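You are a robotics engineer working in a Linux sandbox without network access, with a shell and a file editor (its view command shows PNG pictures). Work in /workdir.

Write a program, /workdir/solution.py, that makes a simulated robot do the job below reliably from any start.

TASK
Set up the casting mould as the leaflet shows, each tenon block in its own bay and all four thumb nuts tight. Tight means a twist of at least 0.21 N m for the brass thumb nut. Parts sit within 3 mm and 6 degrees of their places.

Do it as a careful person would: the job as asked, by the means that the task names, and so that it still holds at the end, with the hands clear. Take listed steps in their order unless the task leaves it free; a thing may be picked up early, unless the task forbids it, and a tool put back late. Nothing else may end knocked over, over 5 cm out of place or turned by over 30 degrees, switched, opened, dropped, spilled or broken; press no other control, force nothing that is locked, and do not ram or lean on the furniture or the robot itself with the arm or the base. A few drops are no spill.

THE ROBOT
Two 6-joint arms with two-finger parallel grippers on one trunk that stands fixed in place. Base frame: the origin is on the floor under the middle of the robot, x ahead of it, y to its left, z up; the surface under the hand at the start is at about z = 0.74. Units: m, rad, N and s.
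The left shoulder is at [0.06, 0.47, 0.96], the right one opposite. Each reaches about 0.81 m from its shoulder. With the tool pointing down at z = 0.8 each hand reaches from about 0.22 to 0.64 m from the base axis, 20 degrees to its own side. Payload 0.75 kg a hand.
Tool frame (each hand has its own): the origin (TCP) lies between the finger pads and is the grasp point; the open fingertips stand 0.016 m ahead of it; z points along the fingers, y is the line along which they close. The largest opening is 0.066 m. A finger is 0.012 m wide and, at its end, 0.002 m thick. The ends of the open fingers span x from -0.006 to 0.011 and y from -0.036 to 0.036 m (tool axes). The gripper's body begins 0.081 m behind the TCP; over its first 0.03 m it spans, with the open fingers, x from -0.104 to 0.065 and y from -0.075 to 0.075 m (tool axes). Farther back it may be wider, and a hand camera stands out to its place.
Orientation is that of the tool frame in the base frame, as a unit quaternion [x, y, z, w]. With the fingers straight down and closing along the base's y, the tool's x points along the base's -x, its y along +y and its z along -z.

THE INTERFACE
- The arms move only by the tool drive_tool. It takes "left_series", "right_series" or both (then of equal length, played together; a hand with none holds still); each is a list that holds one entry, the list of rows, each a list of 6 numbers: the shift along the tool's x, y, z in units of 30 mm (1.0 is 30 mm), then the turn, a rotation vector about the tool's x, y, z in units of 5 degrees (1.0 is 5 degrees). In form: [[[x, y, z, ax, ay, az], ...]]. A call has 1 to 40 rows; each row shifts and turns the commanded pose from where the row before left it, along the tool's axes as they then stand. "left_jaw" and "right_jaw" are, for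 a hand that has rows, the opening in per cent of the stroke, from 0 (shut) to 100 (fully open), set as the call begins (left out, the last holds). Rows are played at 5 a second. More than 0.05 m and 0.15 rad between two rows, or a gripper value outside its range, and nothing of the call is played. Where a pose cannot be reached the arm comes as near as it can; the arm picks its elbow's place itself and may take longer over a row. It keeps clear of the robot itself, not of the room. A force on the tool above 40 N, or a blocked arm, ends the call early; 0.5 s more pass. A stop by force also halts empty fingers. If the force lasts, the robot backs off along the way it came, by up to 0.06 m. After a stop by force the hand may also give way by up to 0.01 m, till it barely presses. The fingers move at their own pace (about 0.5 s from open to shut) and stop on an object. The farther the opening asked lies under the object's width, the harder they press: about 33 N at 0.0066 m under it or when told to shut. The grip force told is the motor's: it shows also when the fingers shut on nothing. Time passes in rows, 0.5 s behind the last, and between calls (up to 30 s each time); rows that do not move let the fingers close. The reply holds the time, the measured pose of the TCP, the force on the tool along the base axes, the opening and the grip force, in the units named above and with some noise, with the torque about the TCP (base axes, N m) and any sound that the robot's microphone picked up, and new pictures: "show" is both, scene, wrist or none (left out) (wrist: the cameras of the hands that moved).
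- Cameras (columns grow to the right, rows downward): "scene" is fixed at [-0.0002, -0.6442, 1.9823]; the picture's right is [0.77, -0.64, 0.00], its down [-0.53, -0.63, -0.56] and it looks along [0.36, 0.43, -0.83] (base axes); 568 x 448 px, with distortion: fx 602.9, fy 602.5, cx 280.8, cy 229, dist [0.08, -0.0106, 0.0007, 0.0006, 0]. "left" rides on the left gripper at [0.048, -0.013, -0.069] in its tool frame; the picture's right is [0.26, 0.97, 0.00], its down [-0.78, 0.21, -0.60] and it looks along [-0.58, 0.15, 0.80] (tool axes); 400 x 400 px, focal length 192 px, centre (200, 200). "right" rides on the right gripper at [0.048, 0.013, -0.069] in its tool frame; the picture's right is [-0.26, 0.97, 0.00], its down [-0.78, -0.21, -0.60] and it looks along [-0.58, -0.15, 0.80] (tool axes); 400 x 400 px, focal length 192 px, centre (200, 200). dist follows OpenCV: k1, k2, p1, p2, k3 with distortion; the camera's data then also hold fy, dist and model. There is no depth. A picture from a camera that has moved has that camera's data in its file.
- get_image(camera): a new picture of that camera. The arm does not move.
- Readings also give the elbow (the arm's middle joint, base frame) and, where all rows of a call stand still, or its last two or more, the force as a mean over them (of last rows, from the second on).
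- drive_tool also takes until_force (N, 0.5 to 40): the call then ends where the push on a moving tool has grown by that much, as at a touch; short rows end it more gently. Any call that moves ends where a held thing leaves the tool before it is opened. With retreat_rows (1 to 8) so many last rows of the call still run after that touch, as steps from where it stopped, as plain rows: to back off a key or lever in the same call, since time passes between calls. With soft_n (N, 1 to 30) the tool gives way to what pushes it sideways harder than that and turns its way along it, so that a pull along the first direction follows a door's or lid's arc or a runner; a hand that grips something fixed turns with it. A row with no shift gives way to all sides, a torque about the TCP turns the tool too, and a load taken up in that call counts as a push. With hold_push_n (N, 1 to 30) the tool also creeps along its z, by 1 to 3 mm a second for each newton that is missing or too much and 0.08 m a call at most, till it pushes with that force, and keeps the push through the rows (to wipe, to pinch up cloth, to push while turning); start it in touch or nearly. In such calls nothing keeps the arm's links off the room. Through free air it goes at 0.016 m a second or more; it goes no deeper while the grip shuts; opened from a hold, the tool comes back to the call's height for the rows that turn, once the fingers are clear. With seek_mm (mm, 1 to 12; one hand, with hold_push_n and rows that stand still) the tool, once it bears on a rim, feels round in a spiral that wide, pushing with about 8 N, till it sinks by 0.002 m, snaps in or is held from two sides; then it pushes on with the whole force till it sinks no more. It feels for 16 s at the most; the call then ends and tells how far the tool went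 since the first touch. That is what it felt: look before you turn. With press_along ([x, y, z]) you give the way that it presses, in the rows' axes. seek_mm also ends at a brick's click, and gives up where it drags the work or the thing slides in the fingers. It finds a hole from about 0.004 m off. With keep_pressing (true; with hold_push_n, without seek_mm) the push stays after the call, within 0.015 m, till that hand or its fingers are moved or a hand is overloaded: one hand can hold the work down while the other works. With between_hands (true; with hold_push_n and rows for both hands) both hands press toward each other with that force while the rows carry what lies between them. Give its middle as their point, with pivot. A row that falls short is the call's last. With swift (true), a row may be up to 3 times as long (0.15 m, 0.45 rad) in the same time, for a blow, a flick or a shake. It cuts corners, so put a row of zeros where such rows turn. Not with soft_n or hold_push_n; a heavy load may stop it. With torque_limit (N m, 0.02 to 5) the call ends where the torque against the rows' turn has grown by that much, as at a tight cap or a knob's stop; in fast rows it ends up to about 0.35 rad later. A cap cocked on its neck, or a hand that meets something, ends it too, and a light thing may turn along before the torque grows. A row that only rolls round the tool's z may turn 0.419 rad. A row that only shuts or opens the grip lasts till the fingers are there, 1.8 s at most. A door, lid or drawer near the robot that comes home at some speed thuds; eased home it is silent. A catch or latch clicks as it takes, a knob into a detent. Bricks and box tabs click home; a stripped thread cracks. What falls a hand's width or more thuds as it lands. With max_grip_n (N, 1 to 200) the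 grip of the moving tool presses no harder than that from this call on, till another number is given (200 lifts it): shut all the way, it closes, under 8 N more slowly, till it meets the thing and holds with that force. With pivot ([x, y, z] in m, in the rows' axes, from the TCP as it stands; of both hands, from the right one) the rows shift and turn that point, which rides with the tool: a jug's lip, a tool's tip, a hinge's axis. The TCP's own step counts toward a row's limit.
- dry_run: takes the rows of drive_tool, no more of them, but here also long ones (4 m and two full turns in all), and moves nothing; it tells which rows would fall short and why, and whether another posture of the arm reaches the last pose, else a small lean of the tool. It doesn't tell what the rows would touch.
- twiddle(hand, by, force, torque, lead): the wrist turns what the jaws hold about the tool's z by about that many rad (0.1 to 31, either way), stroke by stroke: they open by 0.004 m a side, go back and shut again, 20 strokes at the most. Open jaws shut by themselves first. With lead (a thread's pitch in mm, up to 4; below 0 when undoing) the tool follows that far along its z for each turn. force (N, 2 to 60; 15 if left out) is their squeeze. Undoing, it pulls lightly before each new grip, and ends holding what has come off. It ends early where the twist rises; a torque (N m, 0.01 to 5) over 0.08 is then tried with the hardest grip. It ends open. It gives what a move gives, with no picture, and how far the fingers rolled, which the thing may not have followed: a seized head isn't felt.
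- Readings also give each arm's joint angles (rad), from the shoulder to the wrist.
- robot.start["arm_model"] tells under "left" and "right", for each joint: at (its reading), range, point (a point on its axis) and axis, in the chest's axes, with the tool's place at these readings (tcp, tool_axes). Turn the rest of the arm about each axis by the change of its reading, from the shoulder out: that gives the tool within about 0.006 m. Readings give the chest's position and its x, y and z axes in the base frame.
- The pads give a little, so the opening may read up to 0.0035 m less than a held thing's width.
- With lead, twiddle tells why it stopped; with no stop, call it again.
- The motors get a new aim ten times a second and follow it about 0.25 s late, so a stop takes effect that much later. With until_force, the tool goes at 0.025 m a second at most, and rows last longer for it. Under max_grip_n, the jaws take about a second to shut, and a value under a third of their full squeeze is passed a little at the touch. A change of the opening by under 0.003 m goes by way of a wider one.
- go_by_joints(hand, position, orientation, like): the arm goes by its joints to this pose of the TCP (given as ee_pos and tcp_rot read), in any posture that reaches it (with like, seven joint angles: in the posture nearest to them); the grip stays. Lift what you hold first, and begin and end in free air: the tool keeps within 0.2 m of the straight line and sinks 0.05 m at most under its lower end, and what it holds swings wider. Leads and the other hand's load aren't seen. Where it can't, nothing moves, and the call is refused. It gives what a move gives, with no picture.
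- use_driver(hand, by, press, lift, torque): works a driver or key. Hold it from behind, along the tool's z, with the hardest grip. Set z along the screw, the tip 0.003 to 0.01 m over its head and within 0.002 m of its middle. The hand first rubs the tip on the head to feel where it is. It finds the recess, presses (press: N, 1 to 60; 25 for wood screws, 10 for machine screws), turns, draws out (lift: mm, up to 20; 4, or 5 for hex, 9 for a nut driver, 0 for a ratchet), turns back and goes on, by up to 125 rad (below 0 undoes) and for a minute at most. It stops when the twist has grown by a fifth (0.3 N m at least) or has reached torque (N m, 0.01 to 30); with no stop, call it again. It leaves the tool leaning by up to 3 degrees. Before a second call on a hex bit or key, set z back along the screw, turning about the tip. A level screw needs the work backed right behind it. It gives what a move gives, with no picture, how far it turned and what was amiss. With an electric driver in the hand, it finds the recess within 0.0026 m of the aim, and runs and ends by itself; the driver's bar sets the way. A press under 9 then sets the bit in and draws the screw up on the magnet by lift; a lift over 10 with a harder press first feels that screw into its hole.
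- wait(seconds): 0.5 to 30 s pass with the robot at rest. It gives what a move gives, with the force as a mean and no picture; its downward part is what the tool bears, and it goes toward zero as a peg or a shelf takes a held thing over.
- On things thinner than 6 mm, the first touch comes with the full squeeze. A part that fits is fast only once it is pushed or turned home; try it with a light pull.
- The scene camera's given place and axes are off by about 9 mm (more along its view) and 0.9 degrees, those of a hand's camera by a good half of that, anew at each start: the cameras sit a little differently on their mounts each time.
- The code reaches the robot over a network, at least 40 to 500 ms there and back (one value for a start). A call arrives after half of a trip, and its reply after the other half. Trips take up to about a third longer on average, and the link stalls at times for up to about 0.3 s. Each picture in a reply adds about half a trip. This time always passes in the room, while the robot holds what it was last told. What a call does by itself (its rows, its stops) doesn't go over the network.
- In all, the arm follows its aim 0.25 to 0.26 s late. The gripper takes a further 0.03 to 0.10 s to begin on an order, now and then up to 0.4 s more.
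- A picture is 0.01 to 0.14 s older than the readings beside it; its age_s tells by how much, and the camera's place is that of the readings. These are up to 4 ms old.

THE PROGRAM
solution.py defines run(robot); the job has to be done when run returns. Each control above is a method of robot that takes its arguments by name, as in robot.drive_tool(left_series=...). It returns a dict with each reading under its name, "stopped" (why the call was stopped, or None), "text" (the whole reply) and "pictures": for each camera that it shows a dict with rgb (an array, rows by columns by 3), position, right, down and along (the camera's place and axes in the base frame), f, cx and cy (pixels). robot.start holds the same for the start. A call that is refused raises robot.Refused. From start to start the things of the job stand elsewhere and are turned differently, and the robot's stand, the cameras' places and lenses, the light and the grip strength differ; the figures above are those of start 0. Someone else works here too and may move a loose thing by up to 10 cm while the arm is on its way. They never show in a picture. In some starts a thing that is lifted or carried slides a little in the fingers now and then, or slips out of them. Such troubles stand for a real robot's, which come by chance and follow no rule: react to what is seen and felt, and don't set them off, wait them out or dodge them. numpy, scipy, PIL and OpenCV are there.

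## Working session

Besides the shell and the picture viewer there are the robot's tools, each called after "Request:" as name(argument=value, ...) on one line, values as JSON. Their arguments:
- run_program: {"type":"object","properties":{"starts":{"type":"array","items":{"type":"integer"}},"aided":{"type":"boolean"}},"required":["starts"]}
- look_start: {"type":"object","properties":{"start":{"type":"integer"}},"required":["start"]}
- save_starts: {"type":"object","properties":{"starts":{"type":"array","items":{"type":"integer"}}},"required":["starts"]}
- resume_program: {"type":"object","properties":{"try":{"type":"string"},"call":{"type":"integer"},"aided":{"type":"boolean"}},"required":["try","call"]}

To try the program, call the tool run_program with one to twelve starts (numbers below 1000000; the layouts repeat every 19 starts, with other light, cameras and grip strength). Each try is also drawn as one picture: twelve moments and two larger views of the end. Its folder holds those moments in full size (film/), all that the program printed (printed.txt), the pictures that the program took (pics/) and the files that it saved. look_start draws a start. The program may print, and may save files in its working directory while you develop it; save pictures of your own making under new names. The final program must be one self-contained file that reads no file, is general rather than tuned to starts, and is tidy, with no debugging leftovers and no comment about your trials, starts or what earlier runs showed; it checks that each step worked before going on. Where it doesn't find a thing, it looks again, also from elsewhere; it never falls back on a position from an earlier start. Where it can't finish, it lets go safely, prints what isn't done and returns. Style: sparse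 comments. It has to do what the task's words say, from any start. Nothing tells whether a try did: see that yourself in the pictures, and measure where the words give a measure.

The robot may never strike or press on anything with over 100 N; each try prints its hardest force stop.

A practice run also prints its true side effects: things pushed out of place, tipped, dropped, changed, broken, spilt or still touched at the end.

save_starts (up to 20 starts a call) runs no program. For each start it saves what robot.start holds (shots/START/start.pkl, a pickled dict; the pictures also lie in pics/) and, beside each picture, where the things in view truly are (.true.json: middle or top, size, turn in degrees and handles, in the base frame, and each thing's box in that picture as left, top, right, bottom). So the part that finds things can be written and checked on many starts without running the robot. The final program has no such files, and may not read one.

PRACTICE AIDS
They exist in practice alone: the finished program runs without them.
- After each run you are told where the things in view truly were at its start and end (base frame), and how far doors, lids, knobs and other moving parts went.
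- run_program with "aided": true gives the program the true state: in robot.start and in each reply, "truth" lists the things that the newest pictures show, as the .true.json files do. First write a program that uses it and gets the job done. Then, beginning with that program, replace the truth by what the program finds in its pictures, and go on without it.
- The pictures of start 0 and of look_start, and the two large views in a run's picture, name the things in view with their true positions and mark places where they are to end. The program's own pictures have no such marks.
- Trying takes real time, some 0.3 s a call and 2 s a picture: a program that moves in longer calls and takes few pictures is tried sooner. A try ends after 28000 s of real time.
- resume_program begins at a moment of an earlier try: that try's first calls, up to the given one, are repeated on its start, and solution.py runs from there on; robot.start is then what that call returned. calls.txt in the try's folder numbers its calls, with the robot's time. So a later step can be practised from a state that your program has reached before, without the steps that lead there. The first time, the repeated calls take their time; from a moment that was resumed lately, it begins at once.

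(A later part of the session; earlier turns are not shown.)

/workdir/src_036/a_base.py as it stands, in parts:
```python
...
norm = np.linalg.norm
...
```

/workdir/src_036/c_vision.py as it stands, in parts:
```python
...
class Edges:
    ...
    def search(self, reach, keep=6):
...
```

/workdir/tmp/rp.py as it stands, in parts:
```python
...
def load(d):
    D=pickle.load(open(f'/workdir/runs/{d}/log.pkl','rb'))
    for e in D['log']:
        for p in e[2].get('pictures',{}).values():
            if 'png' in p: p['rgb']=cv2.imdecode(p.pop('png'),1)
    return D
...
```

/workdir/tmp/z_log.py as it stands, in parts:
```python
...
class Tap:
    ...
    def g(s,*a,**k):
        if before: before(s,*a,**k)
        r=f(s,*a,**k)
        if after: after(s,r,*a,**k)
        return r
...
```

```bash
cd /workdir/tmp && export OPENBLAS_NUM_THREADS=1 && cat > tw4.py <<'E'
import re,sys,glob
import numpy as np
for f in sorted(sum((glob.glob(f'/workdir/runs/{a}*/trace.txt') for a in sys.argv[1:]),[])):
    cur=None
    def out():
        if cur and cur['T'] and max(cur['D'],default=0)>2.0:
            print(f.split('/')[-2],cur['n'],'g%d'%cur['g'],' '.join('%.0f/%.1f/%s%.1f'%(100*(t-np.mean(cur['I'])),g,'*' if d>2.5 else '',d) for t,g,d in zip(cur['T'],cur['G'],cur['D'])),cur['end'])
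    for l in open(f):
        if 'SNAP' in l:
            out();cur=dict(n=re.search(r'\((.*)\)',l)[1],T=[],I=[],G=[],D=[],p=None,end='',g=0) if 'tighten' in l else None
            if cur: seat=np.array(eval(cur['n']),float)
        elif cur is None: continue
        elif 'look#' in l:
            x,y,a=eval(re.search(r'pl (\[.*?\])',l)[1]);a=np.radians(a);cur['q']=np.array([x,y])+np.array([[np.cos(a),-np.sin(a)],[np.sin(a),np.cos(a)]])@seat
        elif '  gap' in l:
            if len(cur['G'])<len(cur['T']): cur['G'].append(float(l.split('gap')[1].split()[0]));cur['D'].append(np.linalg.norm(cur['q']-cur['p']))
            cur['p']=cur['q']
        elif 'TROUBLE' in l: cur['end']+=' '+('R' if 'torque' in l else 'T')
        elif '  turn' in l:
            m=re.search(r'turn \d+ (\d+) tw(\S+) .* w(\S+) g(\d+)',l)
            if m[1]=='0': cur['T'].append(float(m[2]));cur['g']=int(m[4])
            elif not cur['T']: cur['I'].append(float(m[2]))
    out()
E
python tw4.py 036 030 | cut -c1-420; grep -n "SNAP tighten\|NUT twist\|torque grew" ../runs/036_start74/trace.txt | cut -c1-140
```

```text
030_start35 96, -42 g33 13/4.0/0.0 11/3.8/0.0 19/3.6/0.0 11/3.5/0.0 15/3.6/0.0 22/3.5/0.0 12/4.0/2.0 19/3.9/0.0 18/3.8/0.0 20/3.6/0.0 24/3.7/0.0 23/3.4/0.0 27/3.5/1.3 19/3.6/0.0 28/3.4/0.0 28/3.5/0.0 26/3.1/0.0 25/3.5/1.1 
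030_start37 -96, 42 g25 4/2.1/0.0 10/1.3/2.5 10/4.1/0.0 8/1.2/0.3 12/3.3/0.0 10/1.0/0.3 13/0.7/0.5 24/3.5/0.0 22/0.6/0.4 18/0.3/0.4 24/2.6/0.0 19/0.4/0.6 30/0.1/0.4 
036_start59 -96, 42 g33 8/0.2/2.2 8/0.2/1.0 6/-0.1/0.1 12/-0.2/0.1 14/-0.3/0.1 20/-0.4/0.1 27/-0.5/0.3 29/-0.5/0.2 36/-0.6/0.6 
036_start59 -96, -42 g33 8/0.2/*2.6 12/0.2/0.8 -2/0.1/0.5 16/-0.1/0.5 2/-0.2/0.8 8/-0.2/0.0 8/-0.4/0.3 20/-0.5/0.6 20/-0.6/0.5 19/-0.6/0.1 26/-0.6/0.9 38/-0.8/0.1 
036_start68 96, -42 g32 16/0.8/0.4 8/0.7/0.2 8/0.6/2.5 16/0.5/*2.9 14/0.3/0.2 15/0.2/0.9 8/-0.0/0.1 14/-0.2/0.5 45/-0.3/0.2 
732:1164 t2263 SNAP tighten thumb nut at (96, 42) mm on the plate
776:1213 t2363 NUT twist 0.36 [2, 1, 1, 1]
777:1213 t2363 SNAP tighten thumb nut at (96, -42) mm on the plate
826:1264 t2459 TROUBLE the right arm stopped in row 8 (right hand): the torque grew by the amount asked
827:1266 t2462 NUT twist 0.27 [2, 2, 1, 1]
828:1266 t2462 SNAP tighten thumb nut at (-96, 42) mm on the plate
844:1286 t2499 NUT twist 0.35 [1, 2, 2, 1]
845:1286 t2499 SNAP tighten thumb nut at (96, 42) mm on the plate
864:1308 t2543 NUT twist 0.42 [2, 2, 2, 1]
865:1308 t2543 SNAP tighten thumb nut at (-96, -42) mm on the plate
911:1357 t2631 TROUBLE the right arm stopped in row 8 (right hand): the torque grew by the amount asked
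912:1359 t2634 NUT twist 0.35 [2, 1, 2, 2]
913:1359 t2634 SNAP tighten thumb nut at (96, -42) mm on the plate
947:1396 t2700 TROUBLE the right arm stopped in row 7 (right hand): the torque grew by the amount asked
948:1398 t2703 NUT twist 0.35 [2, 2, 2, 2]
```

```bash
cd /workdir && cat src/a_base.py; sed -n 1,75p src/b_shapes.py; grep -l -i "crack" runs/03*/calls.txt | head; grep -h -o "heard: [a-z ,]*" runs/036*/calls.txt | sort | uniq -c; grep -c "torque grew" runs/036*/trace.txt | tr '\n' ' '
```

```text
"""Set up the casting mould: tenon blocks, end walls, bay walls, clamp bars, washers and thumb nuts."""
import collections
import contextlib
import itertools

import cv2
import numpy as np
from scipy.linalg import block_diag
from scipy.spatial import ConvexHull
from scipy.spatial.transform import Rotation

MM = 1e-3
DEG = np.pi / 180
UP = np.array([0.0, 0.0, 1.0])
norm = np.linalg.norm
RANDOM = np.random.default_rng(0)


# ---------------------------------------------------------------- poses

def rot_x(a):
    c, s = np.cos(a), np.sin(a)
    return np.array([[1, 0, 0], [0, c, -s], [0, s, c]])


def rot_y(a):
    c, s = np.cos(a), np.sin(a)
    return np.array([[c, 0, s], [0, 1, 0], [-s, 0, c]])


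def rot_z(a):
    c, s = np.cos(a), np.sin(a)
    return np.array([[c, -s, 0], [s, c, 0], [0, 0, 1]])


def rot(vector):
    return cv2.Rodrigues(np.array(vector, float))[0]


def rotvec(R):
    return Rotation.from_matrix(R).as_rotvec()


def pose(p=(0, 0, 0), R=None):
    T = np.eye(4)
    T[:3, 3] = p
    if R is not None:
        T[:3, :3] = R
    return T


def inv(T):
    return pose(-T[:3, :3].T @ T[:3, 3], T[:3, :3].T)


def apply(T, points):
    return np.asarray(points) @ T[:3, :3].T + T[:3, 3]


def nudged(T, d):
    """T shifted by d[:3] and turned about its own origin by d[3:], both along the outer axes."""
    return pose(T[:3, 3] + d[:3], rot(d[3:]) @ T[:3, :3])


def shifted(T, d):
    return pose(T[:3, 3] + d, T[:3, :3])


def gap(A, B):
    """The nudge that takes A to B."""
    return np.r_[B[:3, 3] - A[:3, 3], rotvec(B[:3, :3] @ A[:3, :3].T)]


def unit(v):
    return v / np.maximum(norm(v, axis=-1, keepdims=True), 1e-12)


def yaw_of(T):
    return np.arctan2(T[1, 0], T[0, 0])


def tilt_of(T):
    return np.arccos(np.clip(T[2, 2], -1, 1))


def wrap(a, period=2 * np.pi):
    return (a + period / 2) % period - period / 2


def spread(shift, turn):
    """Covariance of a nudge from its standard deviations in mm and degrees."""
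    return np.diag(np.r_[np.broadcast_to(shift, 3) * MM, np.broadcast_to(turn, 3) * DEG] ** 2)


# ---------------------------------------------------------------- solids

COLOURS = {
    'none': (100, 100, 100), 'table': (108, 80, 64), 'tray': (165, 135, 88), 'plate': (72, 74, 79),
    'white': (200, 198, 192), 'yellow': (200, 155, 35), 'alu': (148, 150, 152), 'red': (175, 62, 54),
    'green': (72, 115, 68), 'blue': (62, 88, 160), 'brass': (160, 120, 42), 'black': (28, 28, 28),
    'shank': (55, 50, 46), 'steel': (140, 135, 130), 'paper': (190, 186, 178)}
MATERIAL = {name: k for k, name in enumerate(COLOURS)}
LOG_COLOUR = np.log(np.array(list(COLOURS.values()), float) + 12)
CORNERS = np.array(list(itertools.product((-1, 1), repeat=3)))
BOX_EDGES = [(i, j) for i in range(8) for j in range(i) if (CORNERS[i] != CORNERS[j]).sum() == 1]


class Shape:
    """Boxes, upright cylinders and convex hulls in one frame, with the lines that show in a picture.

    `grain` is the width in mm of any stripes on the surface."""

    def __init__(self, grain=0.0):
        self.boxes, self.cylinders, self.hulls, self.grain = [], [], [], grain * MM
        self.lines, self.rings = [], []
        self.low, self.high = np.full(3, np.inf), np.full(3, -np.inf)

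    def grow(self, points):
        self.low, self.high = np.minimum(self.low, points.min(0)), np.maximum(self.high, points.max(0))

    def box(self, centre, size, material, weight=1.0, R=np.eye(3)):
        centre, half = np.array(centre) * MM, np.array(size) * MM / 2
        self.boxes.append((centre, R, half, MATERIAL[material]))
        corners = centre + (CORNERS * half) @ R.T
        self.grow(corners)
        if weight:
            self.lines += [(corners[i], corners[j], weight, 0) for i, j in BOX_EDGES]
        return self

    def span(self, x, y, z, material, weight=1.0):
        ends = np.array([x, y, z], float)
        return self.box(ends.mean(1), np.abs(ends[:, 1] - ends[:, 0]), material, weight)

    def cylinder(self, xy, z, diameter, material, weight=1.0, rims=(1, 1)):
        centre = np.array([*xy, (z[0] + z[1]) / 2]) * MM
        self.cylinders.append((centre, diameter * MM / 2, (z[1] - z[0]) * MM / 2, MATERIAL[material], weight))
        self.grow(centre + CORNERS * [diameter, diameter, z[1] - z[0]] * MM / 2)
        for level, share in zip(z, rims):
            if weight * share:
                self.rings.append((np.array([*xy, level]) * MM, diameter * MM / 2, weight * share, 0))
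        return self

    def hole(self, xy, levels, diameter, weight=1.0):
        self.rings += [(np.array([*xy, z]) * MM, diameter * MM / 2, weight, 1) for z in levels]
        return self

    def recess(self, xy, z, size, weight=1.0):
        corners = [np.array([xy[0] + a * size[0] / 2, xy[1] + b * size[1] / 2, z]) * MM
                   for a, b in ((-1, -1), (1, -1), (1, 1), (-1, 1))]
        self.lines += [(corners[k - 1], corners[k], weight, 1) for k in range(4)]
        return self

    def hull(self, points, material):
        points = np.array(points) * MM
        self.grow(points)
        self.hulls.append((np.unique(ConvexHull(points).equations.round(9), axis=0), MATERIAL[material]))
        return self


class Body:
    def __init__(self, shape, T=None):
        self.shape, self.T = shape, np.eye(4) if T is None else T


def cast(bodies, origin, rays):
    """First hit of each ray: its parameter, the material, the surface normal and the body's index."""
    count = len(rays)
    depth, material = np.full(count, np.inf), np.zeros(count, int)
runs/036_start57/trace.txt:3 runs/036_start59/trace.txt:1 runs/036_start61/trace.txt:2 runs/036_start62/trace.txt:2 runs/036_start64/trace.txt:0 runs/036_start66/trace.txt:2 runs/036_start68/trace.txt:1 runs/036_start70/trace.txt:0 runs/036_start71/trace.txt:1 runs/036_start72/trace.txt:0 runs/036_start73/trace.txt:1 runs/036_start74/trace.txt:3 
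```

```bash
cd /workdir && cat src/c_vision.py; cat src/*.py | awk '{n=length($0); if(n>120)a++; if(n>125)b++; if(n>130)c++} END{print a,b,c}'; head -c 1200 runs/036_start74/calls.txt
```

```text
# ---------------------------------------------------------------- fitting models to pictures

EDGE_WORTH = 0.25
SLACK = 0.8 * MM


class View:
    """A picture and the camera's pose T (x right, y down, z along)."""

    def __init__(self, picture):
        self.rgb = picture['rgb'].astype(np.float32)
        self.smooth = cv2.GaussianBlur(self.rgb, (0, 0), 0.6)
        self.focus = np.array([picture['f'], picture.get('fy', picture['f'])])
        self.centre = np.array([picture['cx'], picture['cy']]) - 0.5
        self.dist = np.array(picture.get('dist', np.zeros(5)), float)
        axes = np.column_stack([picture['right'], picture['down'], picture['along']])
        self.T = pose(picture['position'], Rotation.from_matrix(axes).as_matrix())
        self.size = np.array(self.rgb.shape[1::-1])
        self.hand, self.hues, self.filtered = [], {}, {1: self.smooth}

    def project(self, points):
        local = (np.asarray(points) - self.T[:3, 3]) @ self.T[:3, :3]
        xy = local[..., :2] / np.maximum(local[..., 2:], 1e-4)
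        if self.dist.any():
            k1, k2, p1, p2, k3 = self.dist
            xy = xy.clip(-1.2, 1.2)
            x, y = xy[..., 0], xy[..., 1]
            r = x * x + y * y
            scale = 1 + r * (k1 + r * (k2 + r * k3))
            xy = np.stack([x * scale + 2 * p1 * x * y + p2 * (r + 2 * x * x),
                           y * scale + p1 * (r + 2 * y * y) + 2 * p2 * x * y], -1)
        return xy * self.focus + self.centre

    def rays(self, pixels):
        xy = (np.reshape(pixels, (-1, 2)) - self.centre) / self.focus
        if self.dist.any():
            xy = cv2.undistortPoints(xy[:, None], np.eye(3), self.dist)[:, 0]
        return np.column_stack([xy, np.ones(len(xy))]) @ self.T[:3, :3].T

    def on_level(self, pixels, z):
        rays = self.rays(pixels)
        return self.T[:3, 3] + rays * (z - self.T[2, 3]) / rays[:, 2:]

    def inside(self, pixels, border=3):
        return ((pixels > border) & (pixels < self.size - 1 - border)).all(-1)

    def colours(self, pixels, grain=1):
        """Colours at some pixels, with stripes narrower than `grain` pixels wiped out."""
        if grain not in self.filtered:
            kernel = cv2.getStructuringElement(cv2.MORPH_ELLIPSE, (grain, grain))
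            self.filtered[grain] = cv2.morphologyEx(cv2.morphologyEx(self.smooth, cv2.MORPH_OPEN, kernel), cv2.MORPH_CLOSE, kernel)
        flat = pixels.reshape(len(pixels), -1, 2).astype(np.float32)
        found = cv2.remap(self.filtered[grain], flat[..., 0], flat[..., 1], cv2.INTER_LINEAR, borderMode=cv2.BORDER_REPLICATE)
        return found.reshape(*pixels.shape[:-1], 3)


def outline(body, view, pitch):
    """Points on a body's lines, about `pitch` pixels apart: rows of point, tangent, weight, is-a-recess."""
    shape = body.shape
    eye = apply(inv(body.T), view.T[:3, 3])
    lines, rows = list(shape.lines), [np.zeros((0, 8))]
    for centre, radius, half, _, weight in shape.cylinders:
        to_eye = (eye - centre)[:2]
        if weight and norm(to_eye) > radius:
            for side in (-1, 1):
                a = np.arctan2(to_eye[1], to_eye[0]) + side * np.arccos(radius / norm(to_eye))
                point = centre + radius * np.array([np.cos(a), np.sin(a), 0])
                lines.append((point - half * UP, point + half * UP, weight, 0))
    if lines:
        a, b, weight, dark = (np.array(column) for column in zip(*lines))
        way = unit(b - a)
        first, last = ((a - eye) * way).sum(1), ((b - eye) * way).sum(1)
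        foot = a - first[:, None] * way
        distance = np.maximum(norm(foot - eye, axis=1), 1e-6)
        first, last = np.arctan2(first, distance) + 1.5 / view.focus[0], np.arctan2(last, distance) - 1.5 / view.focus[0]
        count = np.ceil((last - first) * view.focus[0] / pitch - 0.3).clip(0).astype(int)
        k = np.repeat(np.arange(len(a)), count)
        share = (np.arange(len(k)) - (np.cumsum(count) - count)[k] + 0.5) / count[k]
        points = foot[k] + way[k] * (distance[k] * np.tan(first[k] + share * (last - first)[k]))[:, None]
        rows.append(np.column_stack([points, way[k], weight[k], dark[k]]))
    for centre, radius, weight, dark in shape.rings:
        count = int(np.clip(2 * np.pi * radius * view.focus[0] / norm(centre - eye) / pitch * 1.3, 8, 80))
        a = np.arange(count) * 2 * np.pi / count
        c, s, one = np.cos(a), np.sin(a), np.ones(count)
        rows.append(np.column_stack([centre + radius * np.column_stack([c, s, 0 * c]), -s, c, 0 * c,
                                     weight * one, dark * one]))
    rows = np.vstack(rows)
    rows[:, :3], rows[:, 3:6] = apply(body.T, rows[:, :3]), rows[:, 3:6] @ body.T[:3, :3].T
    return rows


def contrast_space(log_step):
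    """A step of log colour with hue weighted above brightness."""
    mean = log_step.mean(-1, keepdims=True)
    return 0.6 * mean + 2.0 * (log_step - mean)


class Edges:
    """Visible model edge points of some bodies, and the picture's edges found across each of them."""

    def __init__(self, view, bodies, scene, pitch=5.0):
        parts = [outline(body, view, pitch) for body in bodies]
        rows = np.vstack(parts)
        index = np.repeat(np.arange(len(parts)), [len(p) for p in parts])
        eye = view.T[:3, 3]
        pixel = view.project(rows[:, :3])
        along = view.project(rows[:, :3] + 1e-4 * rows[:, 3:6]) - pixel
        depth = (rows[:, :3] - eye) @ view.T[:3, 2]
        seen = view.inside(pixel) & (depth > 0.015) & (norm(along, axis=1) > 1.5e-5 * view.focus[0] / np.abs(depth))
        rows, index, pixel, along, depth = rows[seen], index[seen], pixel[seen], unit(along[seen]), depth[seen]
        across = along @ [[0, 1], [-1, 0]]
        count = len(rows)
        offsets = np.array([-0.05, 0.05, -1.7, 1.7])[:, None, None]
        probes = view.rays(pixel + offsets * across) if count else np.zeros((0, 3))
        hit, stuff, normal, _ = cast(scene, eye, probes)
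        hit, stuff, normal = hit.reshape(4, count), stuff.reshape(4, count), normal.reshape(4, count, 3)
        with np.errstate(invalid='ignore'):
            step = np.abs(hit[0] - hit[1]) > 2 * MM
        real = (stuff[0] != stuff[1]) | ((normal[0] * normal[1]).sum(1) < 0.8) | step | (rows[:, 7] > 0)
        seen = real & (hit[:2].min(0) > depth * 0.992 - 0.3 * MM)
        black = MATERIAL['black']
        own = (stuff[:2] == black).any(0) & (np.abs(hit[:2].min(0) - depth) < 2 * MM)
        seen &= own | ~(stuff[2:] == black).any(0)
        shade = LOG_COLOUR[stuff[2:]] + np.log(0.62 + 0.38 * normal[2:, :, 2:].clip(-0.5, 1))
        expect = contrast_space(shade[1] - shade[0])
        recess = rows[:, 7] > 0
        inward = view.project(rows[:, :3] + 1e-4 * np.cross(UP, rows[:, 3:6])) - pixel
        expect[recess] = -0.12 * np.sign((inward * across).sum(1))[recess, None]
        expect[(stuff[2:] == 0).any(0)] = 0
        crowded = (stuff[:2] != stuff[2:]).any(0) | ((normal[:2] * normal[2:]).sum(2) < 0.5).any(0) & (stuff[:2] > 0).all(0)
        scale = view.focus[0] / depth[seen]
        self.view, self.grain = view, 1 + 2 * int(0.5 * bodies[0].shape.grain * scale.max(initial=0) + 0.25)
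        self.slack = np.maximum(SLACK * scale, 1)[:, None]
        self.point, self.index, self.pixel = rows[seen, :3], index[seen], pixel[seen]
        self.along, self.across, self.expect = along[seen], across[seen], expect[seen]
        self.weight = (rows[:, 6] * np.where(crowded, 0.35, 1.0))[seen]
        steps = np.eye(3)[:, None] * 1e-5
        self.slope = ((view.project(self.point + steps) - self.pixel) * self.across).sum(2).T / 1e-5

    def jacobian(self, centre):
        """Pixels that each point moves across its edge for a nudge about `centre`."""
        return np.hstack([self.slope, np.cross(self.point - centre, self.slope)])

    def search(self, reach, keep=6):
        s = np.arange(-reach - 2.5, reach + 2.6, 0.5)
        if not len(self.pixel):
            self.offset = self.score = np.zeros((0, keep))
            return self
        line = self.pixel[:, None] + s[:, None] * self.across[:, None]
        profile = sum(self.view.colours(line + t * self.along[:, None], self.grain) for t in (-1.2, 0, 1.2)) / 3
        change = norm(profile[:, 2:] - profile[:, :-2], axis=2)
        before, here, after = change[:, 2:-4], change[:, 3:-3], change[:, 4:-2]
        step = contrast_space(np.log(profile[:, 8:] + 12) - np.log(profile[:, :-8] + 12))
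        size, wanted = norm(step, axis=2), norm(self.expect, axis=1)[:, None]
        cosine = (unit(step) * unit(self.expect)[:, None]).sum(2)
        trust = (wanted / 0.35).clip(0, 1)
        match = trust * ((cosine + 0.3) / 1.3).clip(0, 1) ** 2 + (1 - trust) * (0.5 + 0.4 * cosine * (wanted > 0.05))
        strong = size ** 2 / (size ** 2 + (0.06 + 0.3 * wanted) ** 2)
        peak = (here >= before) & (here > after) & (here > 2.0) & self.view.inside(line[:, 4:-4], 1)
        score = peak * match * strong
        offset = s[4:-4] + 0.25 * (before - after) / np.minimum(before - 2 * here + after, -1e-6)
        best = np.argsort(-score, axis=1)[:, :keep]
        self.score = np.take_along_axis(score, best, 1)
        self.offset = np.where(self.score > 0, np.take_along_axis(offset, best, 1), 0)
        return self


def solve_edges(J, offset, score, weight, mean, cov, widely, starts=3):
    """The step that lays the model's edges on the picture's: step, information, mean support."""
    root = np.linalg.cholesky(cov)
    K = J @ root
    centre = np.linalg.solve(root, mean)
    size = np.sqrt(np.average((K ** 2).sum(1), weights=weight))

    def support(x, sigma):
        return score * np.exp(-0.5 * ((offset - (K @ x)[:, None]) / sigma) ** 2)

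    guesses, blur = [np.zeros(len(mean))], min(size, 1.6)
    if size > 2.0 and widely:
        blur = max(1.5, size / 7)
        cells = np.arange(-48, 48.1, 0.75)
        table = (score[..., None] * np.exp(-0.5 * ((offset[..., None] - cells) / blur) ** 2)).max(1) * weight[:, None]
        some = np.arange(len(K))[::max(1, len(K) // 400)]
        swarm = centre + 1.2 * RANDOM.standard_normal((2500, len(mean)))
        for jitter in (0.35, 0.15, 0):
            cell = ((swarm @ K[some].T + 48) / 0.75 + 0.5).astype(int).clip(0, len(cells) - 1)
            merit = table[some, cell].sum(1) / weight[some].sum() - 0.003 * ((swarm - centre) ** 2).sum(1)
            best = swarm[np.argsort(-merit)[:40]]
            swarm = np.vstack([best, np.repeat(best, 25, 0) + jitter * RANDOM.standard_normal((1000, len(mean)))])
        for x in best:
            if len(guesses) <= starts and all(np.std(K @ (x - g)) > 1.5 for g in guesses):
                guesses.append(x)
    results = []
    for x in guesses:
        for sigma in np.r_[np.geomspace(max(blur, 0.7), 0.55, 7), 0.55, 0.55]:
            share = support(x, sigma)
            share /= share.sum(1, keepdims=True) + 0.12
            w = weight * EDGE_WORTH / sigma ** 2
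            info = (K.T * (w * share.sum(1))) @ K
            x = np.linalg.solve(info + np.eye(len(x)), K.T @ (w * (share * offset).sum(1)) + centre)
        fit = support(x, 0.8).max(1)
        results.append((np.average(fit, weights=weight) - 0.003 * ((x - centre) ** 2).sum(), x, info, fit))
    _, x, info, fit = max(results, key=lambda r: r[0])
    back = np.linalg.inv(root)
    return root @ x, back.T @ info @ back, fit


def search_reach(J, cov):
    return float(np.clip(np.ceil(2.5 * np.sqrt(np.percentile(((J @ cov) * J).sum(1), 80))), 3, 45))


def locate_camera(view, scene, cov, play=1e-3, fitted=()):
    """Refine view.T against the tray and the plate, which may have slid by `play` mm with the parts fitted to it.

    Gives information and support."""
    start, plate, level = view.T.copy(), PLATE.T.copy(), np.eye(6)[[0, 1, 5]]
    held = [inv(start) @ body.T for body in view.hand]
    now = cov = block_diag(cov, level @ spread(play, 0.4 * play) @ level.T)
    for attempt in range(5):
        for part in fitted:
            part.T = part.seat.T
        edges = Edges(view, [*LANDMARKS, *fitted], scene + view.hand)
        if len(edges.point) < 25:
            PLATE.T[:] = plate
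            return np.zeros((6, 6)), 0.0
        on_plate = edges.index > 0
        edges.weight[edges.index >= len(LANDMARKS)] *= 0.25
        J = np.hstack([-edges.jacobian(view.T[:3, 3]), edges.jacobian(PLATE.T[:3, 3]) @ level.T * on_plate[:, None]])
        edges.search(search_reach(J, now))
        back = np.r_[gap(view.T, start), level @ gap(PLATE.T, plate)]
        step, info, fit = solve_edges(J, edges.offset, edges.score, edges.weight, back, cov, attempt == 0)
        view.T, PLATE.T[:] = nudged(view.T, step[:6]), nudged(PLATE.T, step[6:] @ level)
        for body, grip in zip(view.hand, held):
            body.T = view.T @ grip
        moved = np.std(J @ step)
        now = cov * min(1.0, (1.2 + 0.2 * moved) ** 2 / np.mean(((J @ cov) * J).sum(1)))
        if moved < 0.35:
            break
    if fit @ on_plate < 25:
        PLATE.T[:] = plate
    unsure = np.linalg.inv(info[6:, 6:] + np.linalg.inv(cov[6:, 6:]))
    return info[:6, :6] - info[:6, 6:] @ unsure @ info[6:, :6], float(np.average(fit, weights=edges.weight))


def locate_body(body, views, scene, cov):
    """Refine body.T against its edges in the views. Gives its covariance and the support."""
    start, now = body.T.copy(), cov
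    for attempt in range(5):
        found = [Edges(view, [body], scene + view.hand, 3.0) for view in views]
        J = np.vstack([edges.jacobian(body.T[:3, 3]) for edges in found])
        if len(J) < 8:
            body.T = start
            return cov, 0.0
        reach = min(search_reach(J, now), 24)
        found = [edges.search(reach) for edges in found]
        offset, score, weight, slack = (np.concatenate([getattr(edges, name) for edges in found])
                                        for name in ('offset', 'score', 'weight', 'slack'))
        step, info, fit = solve_edges(J / slack, offset / slack, score, weight, gap(body.T, start), cov, attempt == 0)
        body.T = nudged(body.T, step)
        moved = np.std(J @ step)
        now = cov * min(1.0, (1.2 + 0.2 * moved) ** 2 / np.mean(((J @ cov) * J).sum(1)))
        if moved < 0.3:
            break
    return np.linalg.inv(np.linalg.inv(cov) + info), float(np.average(fit, weights=weight))


58 30 7
1 1.6 s go_by_joints
2 3.5 s go_by_joints
3 3.5 s get_image
4 6.0 s drive_tool
5 6.2 s get_image
6 8.6 s drive_tool
7 8.6 s get_image
8 10.6 s drive_tool
9 10.7 s get_image
10 13.5 s drive_tool
11 13.6 s get_image
12 16.2 s drive_tool
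13 16.2 s get_image
14 18.1 s drive_tool
15 18.1 s get_image
16 21.3 s drive_tool
17 23.5 s drive_tool
18 23.5 s get_image
19 25.9 s drive_tool
20 26.0 s get_image
21 28.0 s drive_tool
22 28.0 s get_image
23 30.8 s drive_tool
24 30.9 s get_image
25 33.4 s drive_tool
26 33.5 s get_image
27 35.4 s drive_tool
28 35.4 s get_image
29 38.8 s drive_tool
30 50.5 s drive_tool
31 50.5 s get_image
32 51.6 s drive_tool
33 53.4 s drive_tool
34 55.2 s drive_tool
35 56.5 s drive_tool
36 58.7 s drive_tool
37 59.8 s drive_tool
38 63.4 s drive_tool
39 63.5 s get_image
40 67.5 s drive_tool
41 68.2 s go_by_joints
42 71.6 s drive_tool
43 71.7 s get_image
44 89.0 s drive_tool
45 89.0 s get_image
46 101.0 s drive_tool
47 101.0 s get_image
48 102.6 s drive_tool
49 104.4 s drive_tool
50 106.1 s drive_tool
51 107.9 s drive_tool
52 109.7 s drive_tool
53 111.2 s drive_tool
54 112.0 s drive_tool
55 113.3 s drive_tool
56 114.9 s drive_tool
57 115.0 s get_image
58 120.9 s drive_too
```

```bash
cd /workdir && python - <<'E'
import pickle,glob,collections,re
C=collections.Counter()
for f in sorted(glob.glob('runs/036*/log.pkl')):
    for l in pickle.load(open(f,'rb'))['log']:
        for m in re.findall(r'heard: .*',l[2].get('text','')): C[m]+=1
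print(C)
E
for s in 57 59 61 62 64 66 68 70 71 73 74; do echo "== $s"; grep "TROUBLE\|NOT SEATED" runs/036_start$s/trace.txt | grep -v "torque grew" | cut -c1-150; done
```

```text
Counter()
== 57
== 59
== 61
== 62
== 64
== 66
== 68
534 t1022 TROUBLE the left arm stopped in row 9 (left hand): FORCE 40 N (the readings are from aft
== 70
69 t122 TROUBLE the blue tenon block cannot be put in as it is held
217 t381  NOT SEATED red tenon block at (-46, 47) mm on the plate [0.47, 0.54][0.79, 0.88] [0.6, -1.4, 3.9][-2.0, -13.1, -0.9] fit0.54
228 t397 TROUBLE the left arm stopped in row 7 (left hand): the held thing left the tool; the com
== 71
137 t231 TROUBLE the blue tenon block does not go in
427 t705 TROUBLE the end wall does not go in
556 t886 TROUBLE the end wall does not go in
== 73
183 t317 TROUBLE the end wall has slipped out of the fingers
204 t382 TROUBLE the fingers did not close on the end wall
288 t558 TROUBLE the left arm stopped in row 8 (left hand): the held thing left the tool; the com
494 t916 TROUBLE the left arm stopped in row 1 (left hand): FORCE 40 N (the readings are from aft
928 t1913 TROUBLE the right arm stopped in row 9 (right hand): the held thing left the tool; the c
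== 74
36 t59 TROUBLE the right arm stopped in row 5 (right hand): the held thing left the tool; the c
483 t836 TROUBLE the left arm stopped in row 14 (left hand): FORCE 40 N (the readings are from af
502 t859 TROUBLE the left arm stopped in row 16 (left hand): FORCE 40 N (the readings are from af
644 t1038 TROUBLE the left arm stopped in row 9 (left hand): the held thing left the tool; the com
798 t1412 TROUBLE the right arm stopped in row 13 (right hand): FORCE 40 N (the readings are from 
```

```bash
cd /workdir; ls; wc -l src/*.py
```

```text
ba.py
dev.py
e1.py
e2.py
e3.py
e4.py
e5.py
geo.py
kin.py
kin2.py
lib0.py
mk.sh
mont.py
pics
runs
shots
solution.py
src
src_030
src_036
start0
tmp
    93 src/a_base.py
   155 src/b_shapes.py
   267 src/c_vision.py
   216 src/d_parts.py
   432 src/e_world.py
   318 src/f_arm.py
   479 src/g_plan.py
   694 src/h_job.py
    11 src/i_run.py
  2665 total
```

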